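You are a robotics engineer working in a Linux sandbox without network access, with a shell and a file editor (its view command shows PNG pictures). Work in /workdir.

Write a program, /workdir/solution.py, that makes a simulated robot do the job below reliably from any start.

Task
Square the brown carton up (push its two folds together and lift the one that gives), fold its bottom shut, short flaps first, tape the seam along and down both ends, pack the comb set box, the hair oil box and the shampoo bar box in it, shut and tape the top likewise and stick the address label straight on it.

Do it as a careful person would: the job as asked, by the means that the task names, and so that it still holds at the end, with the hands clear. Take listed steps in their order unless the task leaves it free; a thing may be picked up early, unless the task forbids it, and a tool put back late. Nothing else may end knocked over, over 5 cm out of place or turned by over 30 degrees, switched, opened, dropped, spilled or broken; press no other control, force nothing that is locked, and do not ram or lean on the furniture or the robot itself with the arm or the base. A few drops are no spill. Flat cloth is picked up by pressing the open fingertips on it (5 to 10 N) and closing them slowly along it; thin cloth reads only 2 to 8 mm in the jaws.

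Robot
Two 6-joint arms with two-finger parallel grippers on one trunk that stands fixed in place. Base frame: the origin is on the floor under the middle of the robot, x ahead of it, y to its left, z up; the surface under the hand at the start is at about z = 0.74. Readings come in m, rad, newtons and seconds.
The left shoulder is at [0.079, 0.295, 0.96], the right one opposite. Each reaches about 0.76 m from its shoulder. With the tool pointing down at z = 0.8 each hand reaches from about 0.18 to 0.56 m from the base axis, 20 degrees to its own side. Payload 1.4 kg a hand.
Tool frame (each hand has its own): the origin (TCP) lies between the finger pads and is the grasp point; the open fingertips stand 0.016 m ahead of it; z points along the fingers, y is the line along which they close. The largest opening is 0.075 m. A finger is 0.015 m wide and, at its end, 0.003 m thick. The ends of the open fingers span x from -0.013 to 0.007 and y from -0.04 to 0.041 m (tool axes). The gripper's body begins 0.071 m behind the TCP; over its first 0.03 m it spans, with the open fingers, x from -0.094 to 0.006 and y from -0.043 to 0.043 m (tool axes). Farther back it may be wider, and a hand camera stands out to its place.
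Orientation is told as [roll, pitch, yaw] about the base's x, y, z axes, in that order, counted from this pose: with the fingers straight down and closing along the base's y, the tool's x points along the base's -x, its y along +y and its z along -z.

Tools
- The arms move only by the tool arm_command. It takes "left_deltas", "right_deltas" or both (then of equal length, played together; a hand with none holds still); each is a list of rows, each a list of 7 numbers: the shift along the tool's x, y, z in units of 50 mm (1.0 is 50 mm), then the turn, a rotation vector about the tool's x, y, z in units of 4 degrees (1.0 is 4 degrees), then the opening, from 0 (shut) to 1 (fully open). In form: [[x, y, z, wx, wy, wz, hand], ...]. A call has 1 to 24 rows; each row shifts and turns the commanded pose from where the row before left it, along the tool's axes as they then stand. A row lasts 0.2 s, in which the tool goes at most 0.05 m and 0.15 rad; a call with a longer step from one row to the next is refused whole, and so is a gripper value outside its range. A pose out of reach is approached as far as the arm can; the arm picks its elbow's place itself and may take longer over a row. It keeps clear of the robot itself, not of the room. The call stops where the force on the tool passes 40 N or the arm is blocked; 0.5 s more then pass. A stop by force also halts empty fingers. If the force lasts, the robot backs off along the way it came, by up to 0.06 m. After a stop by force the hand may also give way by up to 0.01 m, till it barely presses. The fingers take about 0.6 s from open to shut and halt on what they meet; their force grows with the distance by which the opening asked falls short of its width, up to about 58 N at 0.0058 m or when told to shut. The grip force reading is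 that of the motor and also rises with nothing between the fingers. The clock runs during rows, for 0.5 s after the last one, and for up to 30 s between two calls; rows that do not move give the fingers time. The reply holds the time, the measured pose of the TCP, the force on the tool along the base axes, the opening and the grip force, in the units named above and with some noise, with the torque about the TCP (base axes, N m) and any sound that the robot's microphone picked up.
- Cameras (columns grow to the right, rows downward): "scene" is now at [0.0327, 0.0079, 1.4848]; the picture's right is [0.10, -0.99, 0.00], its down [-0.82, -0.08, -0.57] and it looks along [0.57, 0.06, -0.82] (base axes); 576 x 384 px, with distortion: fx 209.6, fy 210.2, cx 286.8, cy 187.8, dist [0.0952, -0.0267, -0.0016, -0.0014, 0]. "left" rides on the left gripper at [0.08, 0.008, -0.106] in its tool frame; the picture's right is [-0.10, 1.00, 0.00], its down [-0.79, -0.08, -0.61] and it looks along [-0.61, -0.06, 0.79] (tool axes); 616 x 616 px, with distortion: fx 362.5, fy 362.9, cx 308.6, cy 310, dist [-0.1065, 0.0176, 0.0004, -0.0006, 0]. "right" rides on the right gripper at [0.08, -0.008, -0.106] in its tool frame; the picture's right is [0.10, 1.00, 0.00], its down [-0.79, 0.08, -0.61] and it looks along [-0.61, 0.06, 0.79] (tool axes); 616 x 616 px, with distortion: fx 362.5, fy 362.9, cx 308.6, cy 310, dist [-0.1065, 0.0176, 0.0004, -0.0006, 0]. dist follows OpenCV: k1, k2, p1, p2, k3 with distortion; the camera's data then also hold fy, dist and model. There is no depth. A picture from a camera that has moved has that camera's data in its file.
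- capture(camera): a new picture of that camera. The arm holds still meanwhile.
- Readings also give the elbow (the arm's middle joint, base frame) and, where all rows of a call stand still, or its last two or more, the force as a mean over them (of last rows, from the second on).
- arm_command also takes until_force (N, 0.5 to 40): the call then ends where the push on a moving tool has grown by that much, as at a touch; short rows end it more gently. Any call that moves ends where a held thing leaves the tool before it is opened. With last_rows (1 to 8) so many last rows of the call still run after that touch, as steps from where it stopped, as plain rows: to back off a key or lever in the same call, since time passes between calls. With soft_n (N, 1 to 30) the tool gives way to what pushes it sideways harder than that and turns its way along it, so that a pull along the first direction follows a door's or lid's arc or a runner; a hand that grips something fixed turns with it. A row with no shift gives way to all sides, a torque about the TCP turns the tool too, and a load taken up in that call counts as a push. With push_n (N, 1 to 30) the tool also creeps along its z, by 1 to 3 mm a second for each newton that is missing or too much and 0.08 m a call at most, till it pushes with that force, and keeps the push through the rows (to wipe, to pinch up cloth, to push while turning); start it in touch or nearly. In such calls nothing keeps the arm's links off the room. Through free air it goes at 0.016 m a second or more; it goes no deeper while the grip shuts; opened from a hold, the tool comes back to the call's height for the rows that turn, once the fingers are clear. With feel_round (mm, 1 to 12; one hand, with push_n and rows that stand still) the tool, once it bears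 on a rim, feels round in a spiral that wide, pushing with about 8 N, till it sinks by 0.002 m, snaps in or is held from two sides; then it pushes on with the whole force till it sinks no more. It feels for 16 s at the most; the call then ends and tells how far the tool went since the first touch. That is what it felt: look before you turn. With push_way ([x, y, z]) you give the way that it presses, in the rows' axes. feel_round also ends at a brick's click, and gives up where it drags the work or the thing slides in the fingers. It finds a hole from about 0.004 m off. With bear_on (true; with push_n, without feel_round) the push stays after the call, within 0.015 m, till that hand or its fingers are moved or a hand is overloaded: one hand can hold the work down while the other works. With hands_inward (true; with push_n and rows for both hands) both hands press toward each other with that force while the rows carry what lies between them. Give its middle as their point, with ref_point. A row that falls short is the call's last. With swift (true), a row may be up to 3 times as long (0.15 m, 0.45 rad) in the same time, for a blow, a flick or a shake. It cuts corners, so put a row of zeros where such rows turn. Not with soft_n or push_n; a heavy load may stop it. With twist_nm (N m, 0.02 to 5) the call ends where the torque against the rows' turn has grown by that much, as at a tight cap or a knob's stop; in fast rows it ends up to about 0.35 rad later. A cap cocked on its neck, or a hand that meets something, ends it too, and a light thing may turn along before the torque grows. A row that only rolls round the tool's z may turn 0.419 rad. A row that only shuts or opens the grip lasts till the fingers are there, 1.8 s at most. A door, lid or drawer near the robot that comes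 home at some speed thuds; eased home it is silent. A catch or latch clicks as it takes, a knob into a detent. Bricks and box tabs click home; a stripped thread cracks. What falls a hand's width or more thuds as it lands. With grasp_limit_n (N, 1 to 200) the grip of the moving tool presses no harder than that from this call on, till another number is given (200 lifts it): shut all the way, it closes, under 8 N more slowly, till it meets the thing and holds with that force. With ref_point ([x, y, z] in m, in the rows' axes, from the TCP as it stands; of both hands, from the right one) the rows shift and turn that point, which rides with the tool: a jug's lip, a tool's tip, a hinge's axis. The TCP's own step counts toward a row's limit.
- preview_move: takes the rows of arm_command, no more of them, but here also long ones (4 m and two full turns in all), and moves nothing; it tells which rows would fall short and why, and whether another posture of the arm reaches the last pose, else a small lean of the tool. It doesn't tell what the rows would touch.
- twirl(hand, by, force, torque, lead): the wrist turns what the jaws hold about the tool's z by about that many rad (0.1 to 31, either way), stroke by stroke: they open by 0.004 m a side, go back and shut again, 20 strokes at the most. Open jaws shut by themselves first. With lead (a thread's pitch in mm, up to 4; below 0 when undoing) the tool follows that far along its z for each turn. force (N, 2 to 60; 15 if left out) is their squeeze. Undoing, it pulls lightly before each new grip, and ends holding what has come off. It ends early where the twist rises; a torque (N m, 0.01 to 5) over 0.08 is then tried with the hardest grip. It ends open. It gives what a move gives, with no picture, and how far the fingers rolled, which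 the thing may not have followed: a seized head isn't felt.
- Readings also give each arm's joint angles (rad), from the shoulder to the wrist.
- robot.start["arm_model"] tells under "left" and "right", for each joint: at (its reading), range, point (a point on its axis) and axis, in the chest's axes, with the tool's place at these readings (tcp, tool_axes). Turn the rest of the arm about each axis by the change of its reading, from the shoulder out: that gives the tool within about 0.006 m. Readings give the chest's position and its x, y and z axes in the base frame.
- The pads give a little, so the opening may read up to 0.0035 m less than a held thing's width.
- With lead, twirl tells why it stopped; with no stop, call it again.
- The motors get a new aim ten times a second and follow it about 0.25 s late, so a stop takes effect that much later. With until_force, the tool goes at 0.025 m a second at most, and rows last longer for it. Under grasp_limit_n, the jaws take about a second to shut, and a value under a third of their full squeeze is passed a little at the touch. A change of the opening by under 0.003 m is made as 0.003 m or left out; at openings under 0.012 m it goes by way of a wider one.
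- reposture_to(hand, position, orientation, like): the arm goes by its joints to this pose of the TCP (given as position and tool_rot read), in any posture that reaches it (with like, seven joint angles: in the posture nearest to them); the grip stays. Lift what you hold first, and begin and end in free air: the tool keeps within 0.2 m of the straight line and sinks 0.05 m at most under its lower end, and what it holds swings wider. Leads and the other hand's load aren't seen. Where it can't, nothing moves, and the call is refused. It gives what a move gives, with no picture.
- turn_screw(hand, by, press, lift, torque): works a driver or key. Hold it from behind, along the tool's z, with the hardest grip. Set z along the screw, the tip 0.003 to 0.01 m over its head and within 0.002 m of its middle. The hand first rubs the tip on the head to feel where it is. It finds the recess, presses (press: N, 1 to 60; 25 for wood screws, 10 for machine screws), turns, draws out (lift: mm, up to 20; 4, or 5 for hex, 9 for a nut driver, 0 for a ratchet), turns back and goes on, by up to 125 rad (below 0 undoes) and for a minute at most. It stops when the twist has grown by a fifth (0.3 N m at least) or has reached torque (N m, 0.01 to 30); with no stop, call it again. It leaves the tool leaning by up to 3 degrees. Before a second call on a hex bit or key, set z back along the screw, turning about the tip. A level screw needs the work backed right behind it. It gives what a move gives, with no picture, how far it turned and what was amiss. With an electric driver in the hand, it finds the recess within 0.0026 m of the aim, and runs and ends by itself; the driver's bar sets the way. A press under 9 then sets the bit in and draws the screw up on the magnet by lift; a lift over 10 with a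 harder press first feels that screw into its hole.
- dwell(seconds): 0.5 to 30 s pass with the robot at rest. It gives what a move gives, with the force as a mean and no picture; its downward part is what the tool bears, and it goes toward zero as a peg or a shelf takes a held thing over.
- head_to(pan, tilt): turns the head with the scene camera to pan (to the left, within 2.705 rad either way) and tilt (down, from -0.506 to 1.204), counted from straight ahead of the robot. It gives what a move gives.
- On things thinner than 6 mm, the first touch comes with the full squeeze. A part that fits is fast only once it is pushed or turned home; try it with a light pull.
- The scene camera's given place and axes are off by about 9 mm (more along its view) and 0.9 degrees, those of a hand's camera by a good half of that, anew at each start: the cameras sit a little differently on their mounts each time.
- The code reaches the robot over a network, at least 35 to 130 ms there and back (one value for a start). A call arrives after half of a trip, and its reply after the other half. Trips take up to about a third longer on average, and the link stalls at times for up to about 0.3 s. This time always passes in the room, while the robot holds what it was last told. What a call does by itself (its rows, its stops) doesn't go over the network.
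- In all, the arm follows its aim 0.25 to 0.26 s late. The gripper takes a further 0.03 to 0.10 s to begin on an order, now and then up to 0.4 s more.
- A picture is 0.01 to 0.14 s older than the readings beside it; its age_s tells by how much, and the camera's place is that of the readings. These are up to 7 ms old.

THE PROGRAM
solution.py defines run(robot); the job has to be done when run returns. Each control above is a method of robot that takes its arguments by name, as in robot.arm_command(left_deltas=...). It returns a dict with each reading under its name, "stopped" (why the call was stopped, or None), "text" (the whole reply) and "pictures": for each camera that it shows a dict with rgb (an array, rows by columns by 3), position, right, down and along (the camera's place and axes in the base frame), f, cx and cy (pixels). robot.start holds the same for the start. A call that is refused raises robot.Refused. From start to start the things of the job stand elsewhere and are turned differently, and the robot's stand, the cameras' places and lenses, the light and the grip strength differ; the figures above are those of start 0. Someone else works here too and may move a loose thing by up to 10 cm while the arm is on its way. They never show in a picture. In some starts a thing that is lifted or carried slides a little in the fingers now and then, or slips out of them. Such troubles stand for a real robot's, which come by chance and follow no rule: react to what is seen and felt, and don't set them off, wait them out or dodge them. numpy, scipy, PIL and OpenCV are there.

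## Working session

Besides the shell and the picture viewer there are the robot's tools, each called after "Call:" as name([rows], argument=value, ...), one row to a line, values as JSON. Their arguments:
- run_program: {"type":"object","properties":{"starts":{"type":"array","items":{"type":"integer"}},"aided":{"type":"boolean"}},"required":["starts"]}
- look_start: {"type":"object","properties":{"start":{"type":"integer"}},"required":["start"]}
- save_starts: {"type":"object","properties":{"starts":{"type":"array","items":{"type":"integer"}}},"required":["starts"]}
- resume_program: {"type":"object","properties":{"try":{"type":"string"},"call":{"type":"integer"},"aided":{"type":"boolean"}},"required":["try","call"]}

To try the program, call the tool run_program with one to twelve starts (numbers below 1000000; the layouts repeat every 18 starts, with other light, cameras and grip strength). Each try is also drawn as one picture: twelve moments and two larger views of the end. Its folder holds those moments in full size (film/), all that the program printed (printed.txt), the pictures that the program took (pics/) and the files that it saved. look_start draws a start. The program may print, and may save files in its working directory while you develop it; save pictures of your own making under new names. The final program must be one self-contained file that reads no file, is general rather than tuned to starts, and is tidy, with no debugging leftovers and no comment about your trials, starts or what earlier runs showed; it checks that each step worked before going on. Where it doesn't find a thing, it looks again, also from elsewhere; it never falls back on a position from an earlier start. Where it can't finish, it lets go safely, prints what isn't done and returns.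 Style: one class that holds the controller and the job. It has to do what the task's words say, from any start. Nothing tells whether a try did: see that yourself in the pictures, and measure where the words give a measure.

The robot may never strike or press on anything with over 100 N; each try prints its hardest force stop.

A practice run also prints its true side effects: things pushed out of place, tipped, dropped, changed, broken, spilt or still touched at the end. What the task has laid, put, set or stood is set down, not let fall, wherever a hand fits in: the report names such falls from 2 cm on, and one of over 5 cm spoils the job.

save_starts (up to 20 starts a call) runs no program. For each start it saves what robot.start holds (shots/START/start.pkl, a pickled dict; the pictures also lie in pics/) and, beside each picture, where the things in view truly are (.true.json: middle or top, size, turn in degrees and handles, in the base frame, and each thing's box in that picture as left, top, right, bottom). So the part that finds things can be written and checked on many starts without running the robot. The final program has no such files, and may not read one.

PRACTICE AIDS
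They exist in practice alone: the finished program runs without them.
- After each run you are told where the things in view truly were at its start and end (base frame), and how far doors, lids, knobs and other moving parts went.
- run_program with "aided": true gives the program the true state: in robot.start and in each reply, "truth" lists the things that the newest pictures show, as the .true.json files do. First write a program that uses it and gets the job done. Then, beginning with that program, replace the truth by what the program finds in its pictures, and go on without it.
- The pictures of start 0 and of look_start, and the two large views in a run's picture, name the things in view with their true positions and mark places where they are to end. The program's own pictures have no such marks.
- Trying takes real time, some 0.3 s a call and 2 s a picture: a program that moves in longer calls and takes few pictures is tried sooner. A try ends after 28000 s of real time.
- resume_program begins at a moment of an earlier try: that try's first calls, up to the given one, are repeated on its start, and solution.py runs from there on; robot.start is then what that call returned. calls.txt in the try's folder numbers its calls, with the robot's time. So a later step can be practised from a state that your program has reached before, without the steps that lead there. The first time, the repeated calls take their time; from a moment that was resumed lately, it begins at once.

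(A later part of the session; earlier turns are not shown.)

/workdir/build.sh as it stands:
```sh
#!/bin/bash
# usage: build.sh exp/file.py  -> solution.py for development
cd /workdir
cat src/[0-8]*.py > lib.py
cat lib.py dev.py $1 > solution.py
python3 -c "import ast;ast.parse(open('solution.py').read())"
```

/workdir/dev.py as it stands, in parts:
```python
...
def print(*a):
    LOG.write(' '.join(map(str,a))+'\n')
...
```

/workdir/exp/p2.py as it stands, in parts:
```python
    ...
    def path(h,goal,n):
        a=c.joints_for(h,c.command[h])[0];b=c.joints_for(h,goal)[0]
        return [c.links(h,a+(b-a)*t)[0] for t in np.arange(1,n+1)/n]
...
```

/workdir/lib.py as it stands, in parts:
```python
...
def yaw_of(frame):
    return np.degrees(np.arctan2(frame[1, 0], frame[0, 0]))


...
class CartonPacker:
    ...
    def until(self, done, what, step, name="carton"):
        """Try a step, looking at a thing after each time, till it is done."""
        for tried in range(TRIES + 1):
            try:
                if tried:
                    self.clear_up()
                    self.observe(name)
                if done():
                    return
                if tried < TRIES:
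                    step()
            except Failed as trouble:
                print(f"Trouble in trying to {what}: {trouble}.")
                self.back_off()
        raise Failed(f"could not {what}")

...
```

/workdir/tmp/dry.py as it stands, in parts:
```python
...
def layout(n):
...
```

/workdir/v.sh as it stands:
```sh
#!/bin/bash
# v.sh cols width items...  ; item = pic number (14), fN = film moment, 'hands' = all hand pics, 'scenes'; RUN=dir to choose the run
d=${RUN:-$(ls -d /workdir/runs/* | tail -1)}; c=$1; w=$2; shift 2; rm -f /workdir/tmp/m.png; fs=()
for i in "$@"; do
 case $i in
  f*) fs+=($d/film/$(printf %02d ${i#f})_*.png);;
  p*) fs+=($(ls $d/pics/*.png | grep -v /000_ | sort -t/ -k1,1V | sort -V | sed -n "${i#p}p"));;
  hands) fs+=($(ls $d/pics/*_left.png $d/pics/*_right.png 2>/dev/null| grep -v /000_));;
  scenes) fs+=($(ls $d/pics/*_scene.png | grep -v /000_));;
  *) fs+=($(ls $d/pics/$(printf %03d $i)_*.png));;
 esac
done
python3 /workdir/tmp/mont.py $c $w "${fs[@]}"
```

View /workdir/tmp/m.png

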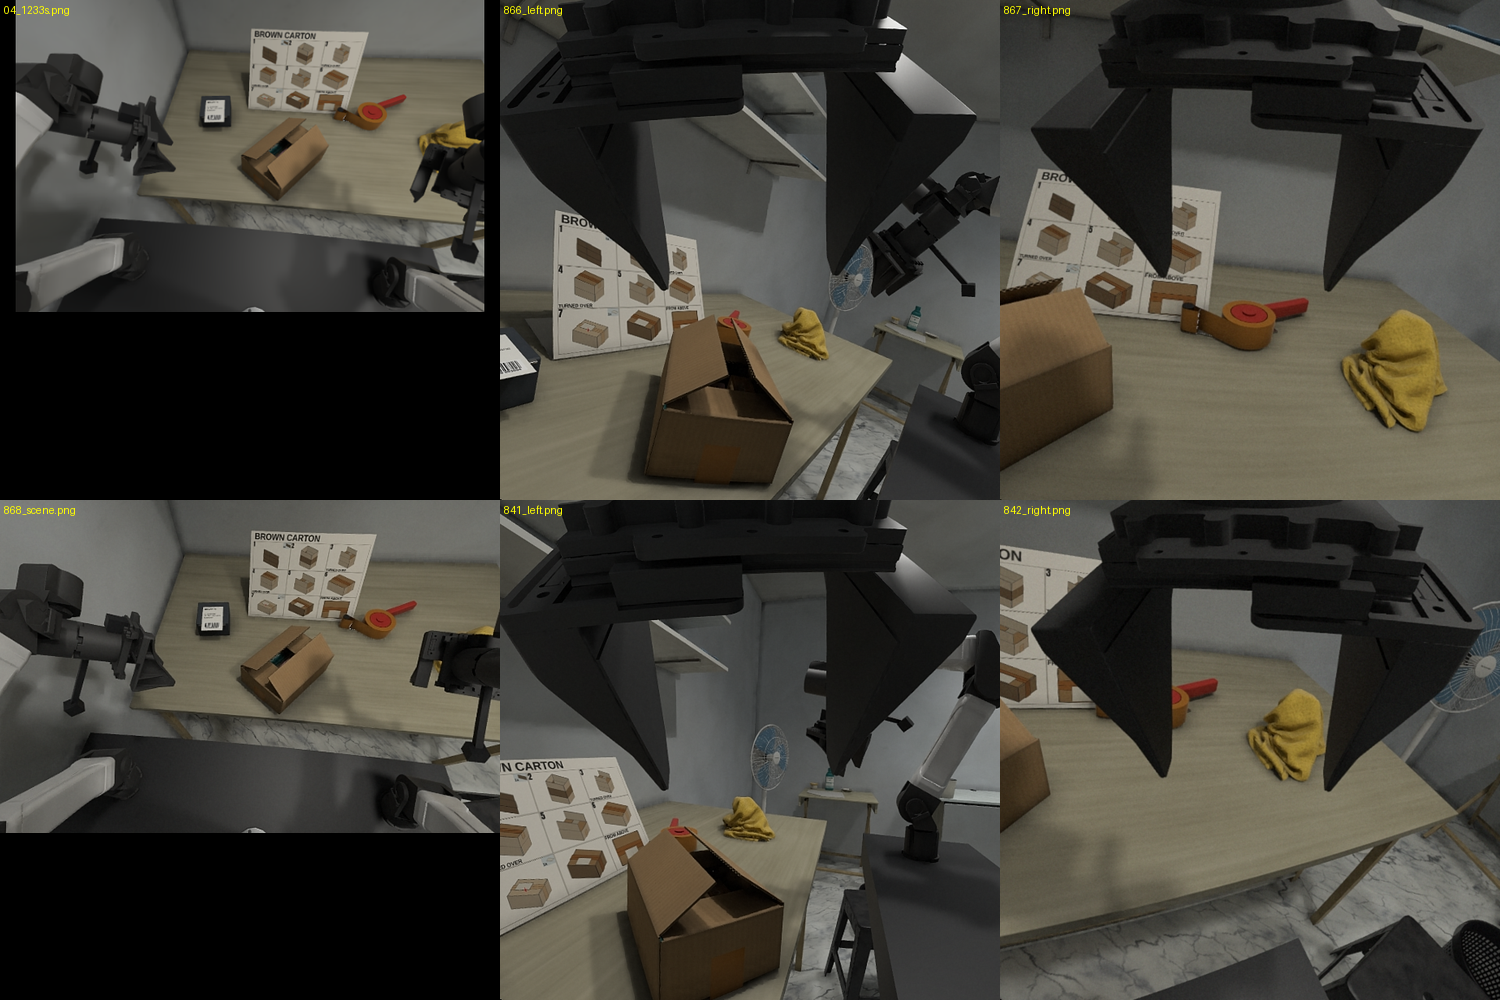

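```bash
cd /workdir && (python3 -u tmp/dry.py 089_start109:1,089_start120:1,089_start110:1 3 0 > tmp/d1.log 2>&1 &) ; for r in runs/07[4-9]_start* runs/08[0-9]_start*; do if [ -f $r/calls.txt ]; then n=$(wc -l < $r/calls.txt); if [ $n -gt 300 ]; then echo "$r calls=$n: $(grep -hE 'STOP.*held thing|DROP' $r/log.txt 2>/dev/null | sed -E 's/stopped in row/row/; s/: the held thing left.*\{/ {/' | cut -c1-110 | tr '\n' '|') $(grep -h 'held thing' $r/printed.txt | sed -E 's/Trouble in trying to //; s/: the arms.*//' | tr '\n' '|')"; fi; fi; done
```

```text
runs/074_start16 calls=884:  
runs/076_start18 calls=387:    #387 STOP lay+6 row 24 (right hand) {'left': 0.001, 'right': 0.032}| 
runs/076_start19 calls=1045:  
runs/076_start20 calls=791:    #444 STOP take_box+18 row 4 (left hand) {'left': 0.005, 'right': 0.001}| 
runs/076_start21 calls=766:  
runs/076_start23 calls=1118:    #1102 STOP take_gun+17 row 5 (right hand) {'left': 0.003, 'right': 0.008}| 
runs/076_start24 calls=1215:  
runs/076_start25 calls=687:  
runs/076_start26 calls=708:  
runs/076_start27 calls=579:  
runs/076_start28 calls=691:  
runs/076_start29 calls=827:  
runs/076_start31 calls=566:  
runs/078_start30 calls=1088:    #466 STOP take_box+18 row 4 (left hand) {'left': 0.006, 'right': 0.003}| 
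runs/078_start32 calls=953:  
runs/078_start33 calls=979:  
runs/078_start34 calls=1014:  
runs/078_start36 calls=973:  
runs/078_start37 calls=966:  
runs/078_start38 calls=971:  
runs/078_start39 calls=996:  
runs/078_start41 calls=1039:  
runs/078_start42 calls=1011:    #922 STOP take_gun+17 row 5 (right hand) {'left': 0.001, 'right': 0.014}| 
runs/078_start44 calls=1015:  
runs/078_start49 calls=1161:  
runs/079_start44 calls=1025:  
runs/080_start43 calls=1020:  
runs/080_start45 calls=965:  
runs/080_start46 calls=1210:  lay the gun ready|
runs/080_start47 calls=984:  
runs/080_start48 calls=603:  tape the seam|
runs/080_start50 calls=942:  
runs/080_start51 calls=881:  tape the seam|pack the hair oil box|
runs/080_start52 calls=995:  
runs/080_start54 calls=1061:  
runs/080_start55 calls=1076:  pack the shampoo bar box|
runs/080_start56 calls=993:  
runs/080_start57 calls=978:  
runs/081_start48 calls=430:  
runs/082_start48 calls=443:  
runs/088_start20 calls=829: DROPS [(4, 'gun', 7), (7, 'hair oil box', 2)]|   #353 STOP tape_seam+26 row 6 (right hand) {'left': 0.075, 'right': 0.321}|  DROP #424 gun tape_seam+31 4 8 [ 0.518 -0.181  1.094]| 
runs/088_start21 calls=709: DROPS [(4, 'gun', 14), (6, 'comb set box', 2)]|  DROP #365 gun lead+1 11 12 [0.234 0.087 1.087]|  DROP #570 comb set box stow_box+14 17 24 [0.478 0.026 1.03 ]| 
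runs/088_start23 calls=643: DROPS [(4, 'gun', 3), (7, 'hair oil box', 2)]|  DROP #346 gun tape_seam+26 4 10 [ 0.659 -0.246  1.056]| 
runs/088_start24 calls=520: DROPS [(4, 'gun', 10), (8, 'shampoo bar box', 3)]|  DROP #350 gun lead+1 3 5 [ 0.511 -0.128  1.145]| 
runs/088_start25 calls=731: DROPS [(6, 'comb set box', 2), (10, 'gun', 14)]|  DROP #592 comb set box stow_box+14 11 24 [0.233 0.175 0.971]| 
runs/088_start26 calls=484: DROPS [(4, 'gun', 2), (7, 'hair oil box', 3)]|  DROP #357 gun tape_seam+26 7 24 [ 0.297 -0.635  0.913]| 
runs/088_start27 calls=830: DROPS [(6, 'comb set box', 3), (10, 'gun', 14)]|   #195 STOP back_off+13 row 3 (right hand) {'left': 0.002, 'right': 0.006}|  DROP #525 comb set box stow_box+14 4 5 [ 0.44  -0.068  0.992]| 
runs/088_start29 calls=993: DROPS [(4, 'gun', 2), (6, 'comb set box', 2)]|  DROP #368 gun tape_seam+26 20 24 [ 0.554 -0.454  0.953]|  DROP #611 comb set box stow_box+14 23 24 [ 0.469 -0.063  1.048]| 
runs/088_start43 calls=1005: DROPS []| 
runs/088_start46 calls=1320: DROPS []|   #359 STOP take_gun+5 row 5 (right hand) {'left': 0.001, 'right': 0.01}|   #600 STOP take_box+18 row 4 (left hand) {'left': 0.02, 'right': 0.003}|   #685 STOP take_box+18 row 4 (left hand) {'left': 0.017, 'right': 0.002}|   #732 STOP take_box+18 row 3 (left hand) {'left': 0.025, 'right': 0.002}| 
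runs/088_start48 calls=964: DROPS []| 
runs/088_start51 calls=1038: DROPS []| 
runs/089_start110 calls=1218:    #613 STOP take_box+24 row 4 (left hand) {'left': 0.006, 'right': 0.003}|   #683 STOP stow_box+18 row 8 (left hand) {'left': 0.345, 'right': 0.002}| 
runs/089_start111 calls=982:  
runs/089_start115 calls=1066:  
runs/089_start116 calls=1088:  
runs/089_start118 calls=976:  
runs/089_start120 calls=1022:    #583 STOP take_box+24 row 4 (left hand) {'left': 0.007, 'right': 0.001}| 
runs/089_start121 calls=2042:  
runs/089_start122 calls=1124:    #804 STOP tape_seam+26 row 10 (right hand) {'left': 0.079, 'right': 0.324}| 
```

```bash
cd /workdir && python3 - <<'EOF'
import sys;sys.path.insert(0,'/workdir/tmp');sys.argv=['x']
from dry import *
for n in range(18):
    c=layout(n);print(n,'table',c.table_corner[:2,3],round(yaw_of(c.table_corner)),'carton',c.things['carton'][[0,1,5]],'gun',c.things['gun'][[0,1,5]],'label',c.things['label'][[0,1,5]],[k for k in c.fixtures])
c=layout(4)
for k,v in c.things.items(): print(k,v[:6])
for k,v in c.fixtures.items(): print(k,v[0][:3,3],round(yaw_of(v[0])),v[1])
EOF
cat tmp/d1.log; RUN=runs/089_start112 ./v.sh 3 560 f0 f4 f11
```

```text
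0 table [0.264 0.428] 0 carton [ 0.482 -0.039  1.045] gun [ 0.476 -0.408  1.267] label [0.604 0.2   8.667] ['feeder', 'table', 'wall', 'leaflet', 'cloth 4']
1 table [0.216 0.484] 0 carton [0.377 0.007 2.9  ] gun [ 0.437 -0.354  1.607] label [ 0.552  0.227 -4.285] ['feeder', 'table', 'wall', 'leaflet', 'cloth 4']
2 table [0.264 0.484] 0 carton [ 0.421 -0.034 12.286] gun [ 0.458 -0.385  5.649] label [ 0.593  0.262 -1.223] ['feeder', 'table', 'wall', 'leaflet', 'cloth 4']
3 table [0.264 0.432] 0 carton [  0.499  -0.044 -14.067] gun [ 0.489 -0.447  9.024] label [ 0.598  0.206 -0.232] ['feeder', 'table', 'wall', 'leaflet', 'cloth 4']
4 table [-0.026  0.525] 42 carton [ 0.444  0.286 56.299] gun [ 0.744  0.015 48.061] label [ 0.365  0.573 57.146] ['feeder', 'table', 'wall', 'leaflet', 'cloth 4']
5 table [0.216 0.432] 0 carton [ 0.453 -0.068 -7.798] gun [ 0.438 -0.432  7.195] label [ 0.557  0.18  -9.88 ] ['feeder', 'table', 'wall', 'leaflet', 'cloth 4']
6 table [0.312 0.484] 0 carton [0.485 0.014 8.183] gun [ 0.503 -0.37  11.382] label [  0.659   0.271 -13.777] ['feeder', 'table', 'wall', 'leaflet', 'cloth 4']
7 table [0.297 0.429] 1 carton [ 0.482 -0.048 -4.194] gun [ 0.518 -0.421 -5.025] label [0.642 0.189 0.581] ['feeder', 'table', 'wall', 'leaflet', 'cloth 4']
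8 table [0.168 0.528] 0 carton [0.363 0.099 4.167] gun [  0.383  -0.334 -15.801] label [0.504 0.294 2.236] ['feeder', 'table', 'wall', 'leaflet', 'cloth 4']
9 table [0.216 0.432] 0 carton [ 0.421 -0.051  5.294] gun [ 0.44  -0.415 14.195] label [  0.563   0.206 -15.523] ['feeder', 'table', 'wall', 'leaflet', 'cloth 4']
10 table [0.18  0.485] -1 carton [ 0.333 -0.    -5.075] gun [ 0.378 -0.396 26.747] label [ 0.499  0.231 -1.207] ['feeder', 'table', 'wall', 'leaflet', 'cloth 4']
11 table [0.168 0.432] 0 carton [ 0.365 -0.064 -9.795] gun [ 0.374 -0.432  6.379] label [  0.511   0.21  -22.395] ['feeder', 'table', 'wall', 'leaflet', 'cloth 4']
12 table [0.264 0.484] 0 carton [ 0.489  0.001 -8.838] gun [ 0.459 -0.372  9.373] label [ 0.605  0.247 11.453] ['feeder', 'table', 'wall', 'leaflet', 'cloth 4']
13 table [0.183 0.439] -3 carton [ 0.3   -0.061 -1.381] gun [ 0.324 -0.432 -1.757] label [ 0.457  0.175 23.219] ['feeder', 'table', 'wall', 'leaflet', 'cloth 4']
14 table [0.264 0.432] 0 carton [  0.485  -0.066 -20.716] gun [ 0.45  -0.461  8.83 ] label [0.61  0.207 6.812] ['feeder', 'table', 'wall', 'leaflet', 'cloth 4']
15 table [0.168 0.484] 0 carton [ 0.345  0.017 10.143] gun [ 0.38  -0.348 -2.808] label [0.509 0.253 0.52 ] ['feeder', 'table', 'wall', 'leaflet', 'cloth 4']
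16 table [0.22  0.432] 0 carton [ 0.433 -0.042  8.101] gun [  0.448  -0.447 -10.793] label [ 0.562  0.18  -3.232] ['feeder', 'table', 'wall', 'leaflet', 'cloth 4']
17 table [0.602 0.222] -47 carton [  0.386  -0.263 -32.23 ] gun [  0.107  -0.568 -35.436] label [  0.674  -0.159 -47.931] ['feeder', 'table', 'wall', 'leaflet', 'cloth 4']
carton [ 0.444  0.286  0.74   0.     0.    56.299]
gun [ 0.744  0.015  0.74   0.     0.    48.061]
label [ 0.365  0.573  0.815  0.     0.    57.146]
comb set box [ 0.22   0.336  0.753  0.     0.    45.043]
hair oil box [ 0.225  0.447  0.76   0.     0.    44.832]
shampoo bar box [ 0.302  0.492  0.756  0.     0.    22.991]
feeder [0.379 0.594 0.777] 57 (0.118, 0.12, 0.0745)
table [1.386 0.451 0.64 ] 42 (2.02, 2, 0.2)
wall [-0.093  0.6    0.74 ] 42 (4, 0.2, 2)
leaflet [0.761 0.466 0.863] 62 (0.09, 0.44, 0.285)
cloth 4 [ 0.916 -0.098  0.74 ] 77 (0.16486713290214539, 0.20087763667106628, 0.07)
089_start109 1 [0.377 0.007 2.838]
```

View /workdir/tmp/m.png

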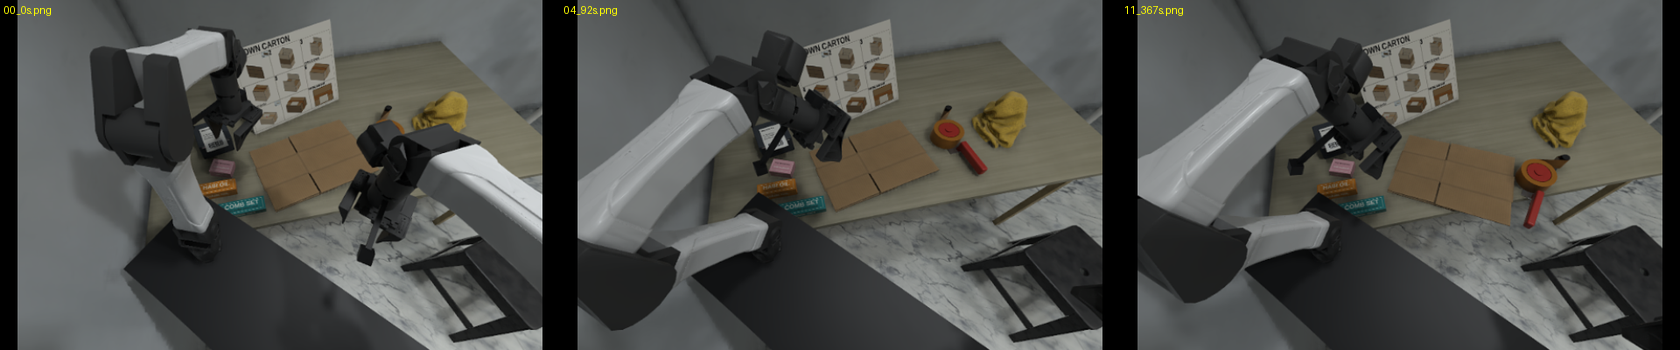

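```bash
cd /workdir && sleep 100; cat tmp/d1.log | cut -c1-250; cat src/45_flaps.py; cat exp/all.py
```

```text
089_start109 1 [0.377 0.007 2.838]
     station whole 0.02 [ 0.49  -0.031 -7.142]  17s
   slide_flat 0.00 {'left': -0.038, 'right': -0.0, 'tilt': 12.0, 'lean': 15.0, 'x': 0.491, 'y': -0.03, 'yaw': -7.0}  3s
   open_up(133,) 0.02 {'along': -0.035, 'tilt': 24.0, 'lean': 27.0, 'pitch': 49.0, 'swing': 3.0, 'pin': -0.019}  6s
   stand_up 0.00 {'x': 0.42, 'y': -0.06, 'yaw': 12.0, 'swing': 30.0}  0s
   55s
089_start120 1 [ 0.489  0.001 -8.821]
   open_up(133,) 0.35 {'along': -0.037, 'tilt': 25.0, 'lean': 23.0, 'pitch': 50.0, 'swing': 4.0, 'pin': -0.02} carton-comb set box=0.3@open_up+45 10s
   stand_up 0.00 {'x': 0.42, 'y': -0.06, 'yaw': 12.0, 'swing': 30.0}  0s
   22s
089_start110 1 [ 0.421 -0.037 12.311]
     station whole 0.00 [ 0.487 -0.032  1.718]  2s
   slide_flat 0.00 {'left': 0.0, 'right': 0.0, 'tilt': 14.0, 'lean': 10.0, 'x': 0.487, 'y': -0.032, 'yaw': 2.0}  0s
   open_up(133,) 0.00 {'along': -0.04, 'tilt': 25.0, 'lean': 25.0, 'pitch': 48.0, 'swing': 8.0, 'pin': -0.02}  0s
   stand_up 0.00 {'x': 0.42, 'y': -0.06, 'yaw': 12.0, 'swing': 30.0}  0s
   33s

    # ------------------------------------------------------------------ folding the flaps

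    def hinge(self, name, angle):
        """Frame on a flap's crease: z runs along the flap as it stands at an angle, x towards its inner side."""
        frame, size = self.parts("carton")[(ANGLES[name] - ANGLES["near"]) * (2 if self.stance == "upright" else 3)]
        return frame @ pose(size[2] / 2 * Z, rot(Y, angle))

    def on_flap(self, name, angle, rotation, force, along, radius, off):
        """Waypoint with closed fingertips on the outside of a flap; the rotation is in the carton's axes."""
        hinge = self.hinge(name, angle)
        return tip_at(apply(hinge, (-off, along, radius)), self.place("carton")[:3, :3] @ rotation), force * hinge[:3, 0]

    def bend_flap(self, name, to, along, tilt):
        """Pinch a flap and bend it in, bearing down so that the carton stays put. A new crease is stiff."""
        hand, side, start = "right" if name in HANDS else "left", 1 if name in ("near", "right") else -1, self.angle(name)

        def pinch(angle, back=0.0):
            return self.hinge(name, angle) @ pose((0, side * along, 0.063), rot(X, -side * tilt) @ down(-90 * side)) @ pose(-back * Z)

        self.touched = ("carton",)
        self.travel(hand, pinch(start, 0.05), 0.05)
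        self.glance("carton")
        self.settle(hand)
        self.move(**{hand: pinch(start)}, speed=0.6)
        self.settle(hand)
        self.move(**{hand: 0.015})
        self.grip(hand, 0.0, 30)
        self.check(0.001 < self.width(hand) < 0.007, f"the {name} flap is not between the fingers")
        angles = np.linspace(start, to, 7)
        self.follow(hand, [[-5 * Z]] + [[pinch(a) for a in angles[i:i + 2]] for i in (1, 3, 5)], 0.025, f"the {name} flap jams", 0.6)
        self.wait(5 if to > 60 else 1)
        self.bend(**{name: 0.56 * to})
        self.move(**{hand: [pinch(0.75 * to), (pinch(0.57 * to), 0 * Z)]})
        self.grip(hand, 0.03)
        self.move(**{hand: pinch(0.57 * to, 0.06)})

    def shut_near(self, tilt):
        """Push both short flaps deep into the carton, so that they spring back to level, and bend the near flap in.

        Where packed things stop the right short flap, the right hand holds it down till the near flap lies on it.
        """
        packed = self.stance == "upright"
        deepest = {1: 149, -1: 118 if packed else 149}

        def flap(side, angle, force=0.0, x=0.0, radius=0.065, off=0.005):
            rotation = rot(Y, -np.interp(angle, (0, 90), (22, 12))) @ down(-90 * side, np.interp(angle, (90, 156), (35, 16)))
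            return self.on_flap(HANDS[side < 0], angle, rotation, force, side * x, radius, off)

        def leave(side):
            return [flap(side, a) for a in (135, 120, 105, 90, 70, 50)] + [flap(side, 10, 0, 0, 0.1, 0.03)]

        self.touched = ("carton",)
        for h in HANDS:
            self.travel(h, flap(SIDE[h], 10, 0, 0, 0.1, 0.03)[0], 0.0)
        self.glance("carton")
        self.both(lambda s: flap(s, 10, off=0.01))
        self.settle(*HANDS)
        self.both(lambda s: [flap(s, min(a, deepest[s]), min(a / 30, 4)) for a in np.linspace(30, 149, 10)], 0.6)
        self.wait(8)
        self.bend(left=93, right=93)
        self.move(leave(1), [flap(-1, 105, 2), flap(-1, 98, 2, 0.03)] if packed else leave(-1))
        self.bend_flap("near", 80, 0.106, tilt)
        if packed:
            self.move(right=[(shifted(self.aim["right"], 0.01 * Z), 0 * Z), shifted(self.aim["right"], (0, -0.02, 0.1))], speed=0.6)

    def shut_far(self, tilt, lean):
        """Bend the far flap in while the right hand presses the near one flat, out of the other hand's way."""
        start = self.angle("near")

        def press(angle, force=0.0, off=0.0):
            return self.on_flap("near", angle, rot(Y, -lean) @ down(90, lean), force, -0.07, 0.055, 0.003 + off)

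        self.touched = ("carton",)
        self.travel("right", shifted(press(start, off=0.015)[0], 0.04 * Z), 0.0)
        self.glance("carton")
        self.move(right=press(start, off=0.012))
        self.move(right=[press(a, f) for a, f in zip(np.linspace(start, 90, 5), (0, 2, 4, 5, 6))], speed=0.5)
        self.bend(near=90)
        self.bend_flap("far", 80, 0.106, tilt)
        self.bend(near=50)
        self.move(right=[press(90), press(70), press(48), press(48, off=0.02), shifted(press(48, off=0.02)[0], 0.04 * Z)], speed=0.6)
def experiment(c): job(c)
```

```bash
cd /workdir && ./build.sh exp/all.py && timeout 400 python3 tmp/fake2.py 2>&1 | tail -3; (python3 -u tmp/dry.py 4 13 0.5 > tmp/d4.log 2>&1 &)
```

```text
(no output)
```

```bash
cd /workdir && tail -3 /tmp/fake/log.txt | cut -c1-200
```

```text
  SEE #828 p211 carton q [0.9] [ 0.429 -0.077] 48.7 [90. 90. 92. 90. 92.] TRUE W=2  off [ 81. -24.] 40.7 tilt 0
  SEE #834 p214 label q [0.9] [ 0.452 -0.05 ] -41.3  off [-111. -228.] -38.3 tilt 0
=== MARK 13 at call 834 t=0 cpu=187
```

Call:
run_program(starts=[161,179,127,126], aided=true)

```text
start 161: the program ran to its end; ended at 1612 s after 904 calls; force stops 0; side effects: none; picture: runs/101_start161/film.png
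truly, at the start (base frame, m): brown carton middle [0.388, -0.263, 0.742], turned -122.0 degrees; comb set box middle [0.536, 0.074, 0.753], turned -146.0 degrees; brown carton inside top [0.351, -0.239, 0.828], turned -122.0 degrees; hair oil box middle [0.519, -0.074, 0.76], turned -131.0 degrees; shampoo bar box middle [0.552, -0.155, 0.756], turned -151.0 degrees; address label middle [0.675, -0.161, 0.815], turned -138.0 degrees; brown carton front bottom flap middle [0.309, -0.213, 0.742], turned to 0.0 degrees (shut 90.0, open 0.0); brown carton back bottom flap middle [0.218, -0.356, 0.752], turned to 0.0 degrees (shut 90.0, open 0.0); brown carton left bottom flap middle [0.331, -0.185, 0.749], turned to 0.0 degrees (shut 90.0, open 0.0); brown carton back wall middle [0.297, -0.407, 0.752], turned to 178.0 degrees (shut 90.0, open 0.0); brown carton left wall middle [0.407, -0.233, 0.749], turned to 2.0 degrees (shut 90.0, open 0.0); brown carton front top flap middle [0.468, -0.313, 0.742], turned to 0.0 degrees (shut 90.0, open 0.0); brown carton left top flap middle [0.483, -0.282, 0.749], turned to 0.0 degrees (shut 90.0, open 0.0); brown carton back top flap middle [0.377, -0.457, 0.752], turned to 0.0 degrees (shut 90.0, open 0.0); red tape gun middle [0.113, -0.566, 0.769], turned -34.0 degrees
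truly, at the end (base frame, m): brown carton middle [0.428, -0.116, 0.792], turned -51.0 degrees; comb set box middle [0.424, -0.165, 0.76], turned 125.0 degrees; brown carton inside top [0.36, -0.17, 0.748], turned -51.0 degrees; hair oil box middle [0.341, -0.236, 0.767], turned -46.0 degrees; shampoo bar box middle [0.573, -0.135, 0.756], turned -145.0 degrees; address label middle [0.675, -0.161, 0.815], turned -138.0 degrees; brown carton back top flap middle [0.297, -0.229, 0.886], turned to 1.2 degrees (shut 90.0, open 0.0); brown carton back wall middle [0.296, -0.23, 0.792], turned to 92.2 degrees (shut 90.0, open 0.0); brown carton right top flap middle [0.438, -0.267, 0.882], turned to 1.5 degrees (shut 90.0, open 0.0); brown carton left top flap middle [0.286, -0.078, 0.882], turned to 0.8 degrees (shut 90.0, open 0.0); brown carton front top flap middle [0.428, -0.116, 0.886], turned to -0.9 degrees (shut 90.0, open 0.0); brown carton right wall middle [0.438, -0.268, 0.792], turned to 87.8 degrees (shut 90.0, open 0.0); brown carton back bottom flap middle [0.33, -0.203, 0.742], turned to 90.2 degrees (shut 90.0, open 0.0); brown carton left wall middle [0.286, -0.078, 0.792], turned to 87.8 degrees (shut 90.0, open 0.0); brown carton right bottom flap middle [0.41, -0.235, 0.746], turned to 89.9 degrees (shut 90.0, open 0.0); brown carton left bottom flap middle [0.314, -0.111, 0.746], turned to 89.9 degrees (shut 90.0, open 0.0)
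truly, parts that move: brown carton front bottom flap turns from 90 (shut) to 0 (open) degrees: 0 at the start, -5.5 to 90.6 on the way, 90.2 at the end; brown carton back bottom flap turns from 90 (shut) to 0 (open) degrees: 0 at the start, -12.2 to 90.4 on the way, 90.2 at the end; brown carton left bottom flap turns from 90 (shut) to 0 (open) degrees: 0 at the start, 0 to 163 on the way, 89.9 at the end; brown carton back wall turns from 90 (shut) to 0 (open) degrees: 178 at the start, 45 to 178 on the way, 92.2 at the end; brown carton left wall turns from 90 (shut) to 0 (open) degrees: 2 at the start, 2 to 135 on the way, 87.8 at the end; brown carton front top flap turns from 90 (shut) to 0 (open) degrees: 0 at the start, -0.9 to 2.1 on the way, -0.9 at the end; brown carton left top flap turns from 90 (shut) to 0 (open) degrees: 0 at the start, 0 to 1.3 on the way, 0.8 at the end; brown carton back top flap turns from 90 (shut) to 0 (open) degrees: 0 at the start, -0.6 to 2.6 on the way, 1.2 at the end

start 179: the program ran to its end; ended at 2300 s after 1341 calls; force stops 1, the hardest at 40 N; side effects: none; picture: runs/101_start179/film.png
truly, at the start (base frame, m): brown carton middle [0.388, -0.263, 0.742], turned -122.0 degrees; comb set box middle [0.536, 0.074, 0.753], turned -146.0 degrees; brown carton inside top [0.351, -0.239, 0.828], turned -122.0 degrees; hair oil box middle [0.519, -0.074, 0.76], turned -131.0 degrees; shampoo bar box middle [0.552, -0.155, 0.756], turned -151.0 degrees; address label middle [0.675, -0.161, 0.815], turned -138.0 degrees; brown carton back wall middle [0.297, -0.407, 0.752], turned to 178.0 degrees (shut 90.0, open 0.0); brown carton back top flap middle [0.377, -0.457, 0.752], turned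 to 0.0 degrees (shut 90.0, open 0.0); brown carton back bottom flap middle [0.218, -0.356, 0.752], turned to 0.0 degrees (shut 90.0, open 0.0); brown carton left wall middle [0.407, -0.233, 0.749], turned to 2.0 degrees (shut 90.0, open 0.0); brown carton front top flap middle [0.468, -0.313, 0.742], turned to 0.0 degrees (shut 90.0, open 0.0); brown carton front bottom flap middle [0.309, -0.213, 0.742], turned to 0.0 degrees (shut 90.0, open 0.0); brown carton left top flap middle [0.483, -0.282, 0.749], turned to 0.0 degrees (shut 90.0, open 0.0); brown carton left bottom flap middle [0.331, -0.185, 0.749], turned to 0.0 degrees (shut 90.0, open 0.0); red tape gun middle [0.113, -0.566, 0.769], turned -34.0 degrees; carton leaflet middle [0.585, -0.616, 0.873], turned -152.0 degrees
truly, at the end (base frame, m): brown carton middle [0.464, -0.115, 0.792], turned -57.0 degrees; comb set box middle [0.449, -0.168, 0.76], turned 119.0 degrees; shampoo bar box middle [0.405, -0.191, 0.803], turned -56.0 degrees; address label middle [0.675, -0.161, 0.815], turned -138.0 degrees; brown carton back top flap middle [0.352, -0.197, 0.869], turned to 53.0 degrees (shut 90.0, open 0.0); brown carton back wall middle [0.323, -0.216, 0.792], turned to 92.2 degrees (shut 90.0, open 0.0); brown carton right top flap middle [0.436, -0.232, 0.84], turned to 88.9 degrees (shut 90.0, open 0.0); brown carton left top flap middle [0.351, -0.099, 0.834], turned to 97.3 degrees (shut 90.0, open 0.0); brown carton front top flap middle [0.439, -0.132, 0.874], turned to 44.9 degrees (shut 90.0, open 0.0); brown carton back bottom flap middle [0.359, -0.192, 0.742], turned to 90.0 degrees (shut 90.0, open 0.0); brown carton right wall middle [0.461, -0.267, 0.792], turned to 87.8 degrees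 (shut 90.0, open 0.0); brown carton left wall middle [0.326, -0.064, 0.792], turned to 87.8 degrees (shut 90.0, open 0.0); brown carton front bottom flap middle [0.428, -0.139, 0.742], turned to 90.0 degrees (shut 90.0, open 0.0)
truly, parts that move: brown carton back wall turns from 90 (shut) to 0 (open) degrees: 178 at the start, 46.3 to 178 on the way, 92.2 at the end; brown carton back top flap turns from 90 (shut) to 0 (open) degrees: 0 at the start, 0 to 90.3 on the way, 53 at the end; brown carton back bottom flap turns from 90 (shut) to 0 (open) degrees: 0 at the start, -11.3 to 90.2 on the way, 90 at the end; brown carton left wall turns from 90 (shut) to 0 (open) degrees: 2 at the start, 2 to 133.7 on the way, 87.8 at the end; brown carton front top flap turns from 90 (shut) to 0 (open) degrees: 0 at the start, -0.8 to 79 on the way, 44.9 at the end; brown carton front bottom flap turns from 90 (shut) to 0 (open) degrees: 0 at the start, -4.8 to 90.7 on the way, 90 at the end; brown carton left top flap turns from 90 (shut) to 0 (open) degrees: 0 at the start, -2.1 to 160.8 on the way, 97.3 at the end; brown carton left bottom flap turns from 90 (shut) to 0 (open) degrees: 0 at the start, 0 to 164.2 on the way, 89.7 at the end

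start 127: the program ran to its end; ended at 1584 s after 999 calls; force stops 0; side effects: none; picture: runs/101_start127/film.png
truly, at the start (base frame, m): brown carton middle [0.38, 0.006, 0.742], turned -87.0 degrees; comb set box middle [0.314, 0.233, 0.753], turned -89.0 degrees; brown carton inside top [0.335, 0.004, 0.828], turned -87.0 degrees; hair oil box middle [0.383, 0.217, 0.76], turned -86.0 degrees; shampoo bar box middle [0.467, 0.212, 0.756], turned -99.0 degrees; address label middle [0.554, 0.223, 0.815], turned -94.0 degrees; brown carton front bottom flap middle [0.286, 0.001, 0.742], turned to 0.0 degrees (shut 90.0, open 0.0); brown carton left bottom flap middle [0.288, 0.036, 0.749], turned to 0.0 degrees (shut 90.0, open 0.0); brown carton back bottom flap middle [0.295, -0.168, 0.752], turned to 0.0 degrees (shut 90.0, open 0.0); brown carton left wall middle [0.378, 0.041, 0.749], turned to 2.0 degrees (shut 90.0, open 0.0); brown carton back wall middle [0.389, -0.164, 0.752], turned to 178.0 degrees (shut 90.0, open 0.0); label feeder middle [0.58, 0.221, 0.777], turned -94.0 degrees; brown carton front top flap middle [0.474, 0.011, 0.742], turned to 0.0 degrees (shut 90.0, open 0.0); brown carton left top flap middle [0.468, 0.046, 0.749], turned to 0.0 degrees (shut 90.0, open 0.0); brown carton back top flap middle [0.482, -0.159, 0.752], turned to 0.0 degrees (shut 90.0, open 0.0); red tape gun middle [0.443, -0.355, 0.769], turned 2.0 degrees
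truly, at the end (base frame, m): brown carton middle [0.497, -0.02, 0.792], turned -47.0 degrees; address label middle [0.458, -0.058, 0.845], turned -137.0 degrees; brown carton back top flap middle [0.407, -0.114, 0.843], turned to 90.2 degrees (shut 90.0, open 0.0); brown carton back wall middle [0.375, -0.144, 0.792], turned to 92.3 degrees (shut 90.0, open 0.0); brown carton left top flap middle [0.383, -0.024, 0.834], turned to 97.1 degrees (shut 90.0, open 0.0); brown carton right top flap middle [0.489, -0.14, 0.839], turned to 89.9 degrees (shut 90.0, open 0.0); brown carton left wall middle [0.352, 0.006, 0.792], turned to 87.7 degrees (shut 90.0, open 0.0); red tape gun middle [0.439, -0.356, 0.769], turned 2.0 degrees; brown carton front top flap middle [0.465, -0.05, 0.843], turned to 90.0 degrees (shut 90.0, open 0.0); brown carton back bottom flap middle [0.407, -0.114, 0.742], turned to 90.0 degrees (shut 90.0, open 0.0); brown carton right wall middle [0.52, -0.17, 0.792], turned to 87.7 degrees (shut 90.0, open 0.0); brown carton front bottom flap middle [0.465, -0.05, 0.742], turned to 90.0 degrees (shut 90.0, open 0.0); label feeder middle [0.581, 0.222, 0.777], turned -95.0 degrees
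truly, parts that move: brown carton front bottom flap turns from 90 (shut) to 0 (open) degrees: 0 at the start, 0 to 90.7 on the way, 90 at the end; brown carton left bottom flap turns from 90 (shut) to 0 (open) degrees: 0 at the start, -0.1 to 161.5 on the way, 89.7 at the end; brown carton back bottom flap turns from 90 (shut) to 0 (open) degrees: 0 at the start, -10.2 to 90.1 on the way, 90 at the end; brown carton left wall turns from 90 (shut) to 0 (open) degrees: 2 at the start, 2 to 133.8 on the way, 87.7 at the end; brown carton back wall turns from 90 (shut) to 0 (open) degrees: 178 at the start, 46.2 to 178 on the way, 92.3 at the end; brown carton front top flap turns from 90 (shut) to 0 (open) degrees: 0 at the start, -4.3 to 90 on the way, 90 at the end; brown carton left top flap turns from 90 (shut) to 0 (open) degrees: 0 at the start, 0 to 160.6 on the way, 97.1 at the end; brown carton back top flap turns from 90 (shut) to 0 (open) degrees: 0 at the start, -0.3 to 90.3 on the way, 90.2 at the end

start 126: the program ran to its end; ended at 1554 s after 986 calls; force stops 0; side effects: none; picture: runs/101_start126/film.png
truly, at the start (base frame, m): brown carton middle [0.486, -0.035, 0.742], turned -89.0 degrees; comb set box middle [0.358, 0.193, 0.753], turned -91.0 degrees; brown carton inside top [0.441, -0.036, 0.828], turned -89.0 degrees; hair oil box middle [0.429, 0.188, 0.76], turned -95.0 degrees; shampoo bar box middle [0.516, 0.18, 0.756], turned -90.0 degrees; address label middle [0.606, 0.202, 0.815], turned -81.0 degrees; brown carton front bottom flap middle [0.392, -0.037, 0.742], turned to 0.0 degrees (shut 90.0, open 0.0); brown carton left bottom flap middle [0.395, -0.002, 0.749], turned to 0.0 degrees (shut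 90.0, open 0.0); brown carton back bottom flap middle [0.396, -0.207, 0.752], turned to 0.0 degrees (shut 90.0, open 0.0); brown carton left wall middle [0.485, 0.0, 0.749], turned to 2.0 degrees (shut 90.0, open 0.0); brown carton right bottom flap middle [0.4, -0.242, 0.745], turned to -0.0 degrees (shut 90.0, open 0.0); brown carton back wall middle [0.489, -0.205, 0.752], turned to 178.0 degrees (shut 90.0, open 0.0); brown carton left top flap middle [0.575, 0.002, 0.749], turned to 0.0 degrees (shut 90.0, open 0.0); brown carton front top flap middle [0.58, -0.033, 0.742], turned to 0.0 degrees (shut 90.0, open 0.0); brown carton back top flap middle [0.583, -0.203, 0.752], turned to 0.0 degrees (shut 90.0, open 0.0); label feeder middle [0.632, 0.206, 0.777], turned -81.0 degrees
truly, at the end (base frame, m): brown carton middle [0.488, -0.003, 0.792], turned -45.0 degrees; address label middle [0.451, -0.042, 0.845], turned -135.0 degrees; brown carton back top flap middle [0.401, -0.1, 0.843], turned to 90.2 degrees (shut 90.0, open 0.0); brown carton back wall middle [0.37, -0.131, 0.792], turned to 92.3 degrees (shut 90.0, open 0.0); brown carton right top flap middle [0.484, -0.123, 0.839], turned to 89.9 degrees (shut 90.0, open 0.0); brown carton left top flap middle [0.374, -0.01, 0.834], turned to 97.4 degrees (shut 90.0, open 0.0); brown carton left wall middle [0.342, 0.019, 0.792], turned to 87.7 degrees (shut 90.0, open 0.0); brown carton front top flap middle [0.457, -0.034, 0.843], turned to 90.1 degrees (shut 90.0, open 0.0); brown carton back bottom flap middle [0.401, -0.1, 0.742], turned to 90.0 degrees (shut 90.0, open 0.0); brown carton right wall middle [0.516, -0.153, 0.792], turned to 87.7 degrees (shut 90.0, open 0.0); red tape gun middle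 [0.478, -0.406, 0.769], turned 2.0 degrees
truly, parts that move: brown carton front bottom flap turns from 90 (shut) to 0 (open) degrees: 0 at the start, 0 to 90.7 on the way, 90 at the end; brown carton left bottom flap turns from 90 (shut) to 0 (open) degrees: 0 at the start, -0.7 to 161.9 on the way, 89.7 at the end; brown carton back bottom flap turns from 90 (shut) to 0 (open) degrees: 0 at the start, -9.9 to 90.2 on the way, 90 at the end; brown carton left wall turns from 90 (shut) to 0 (open) degrees: 2 at the start, 2 to 134.1 on the way, 87.7 at the end; brown carton right bottom flap turns from 90 (shut) to 0 (open) degrees: -0 at the start, -0.5 to 158.9 on the way, 89.7 at the end; brown carton back wall turns from 90 (shut) to 0 (open) degrees: 178 at the start, 45.9 to 178 on the way, 92.3 at the end; brown carton left top flap turns from 90 (shut) to 0 (open) degrees: 0 at the start, -1.1 to 161 on the way, 97.4 at the end; brown carton front top flap turns from 90 (shut) to 0 (open) degrees: 0 at the start, -10.2 to 90.1 on the way, 90.1 at the end
```

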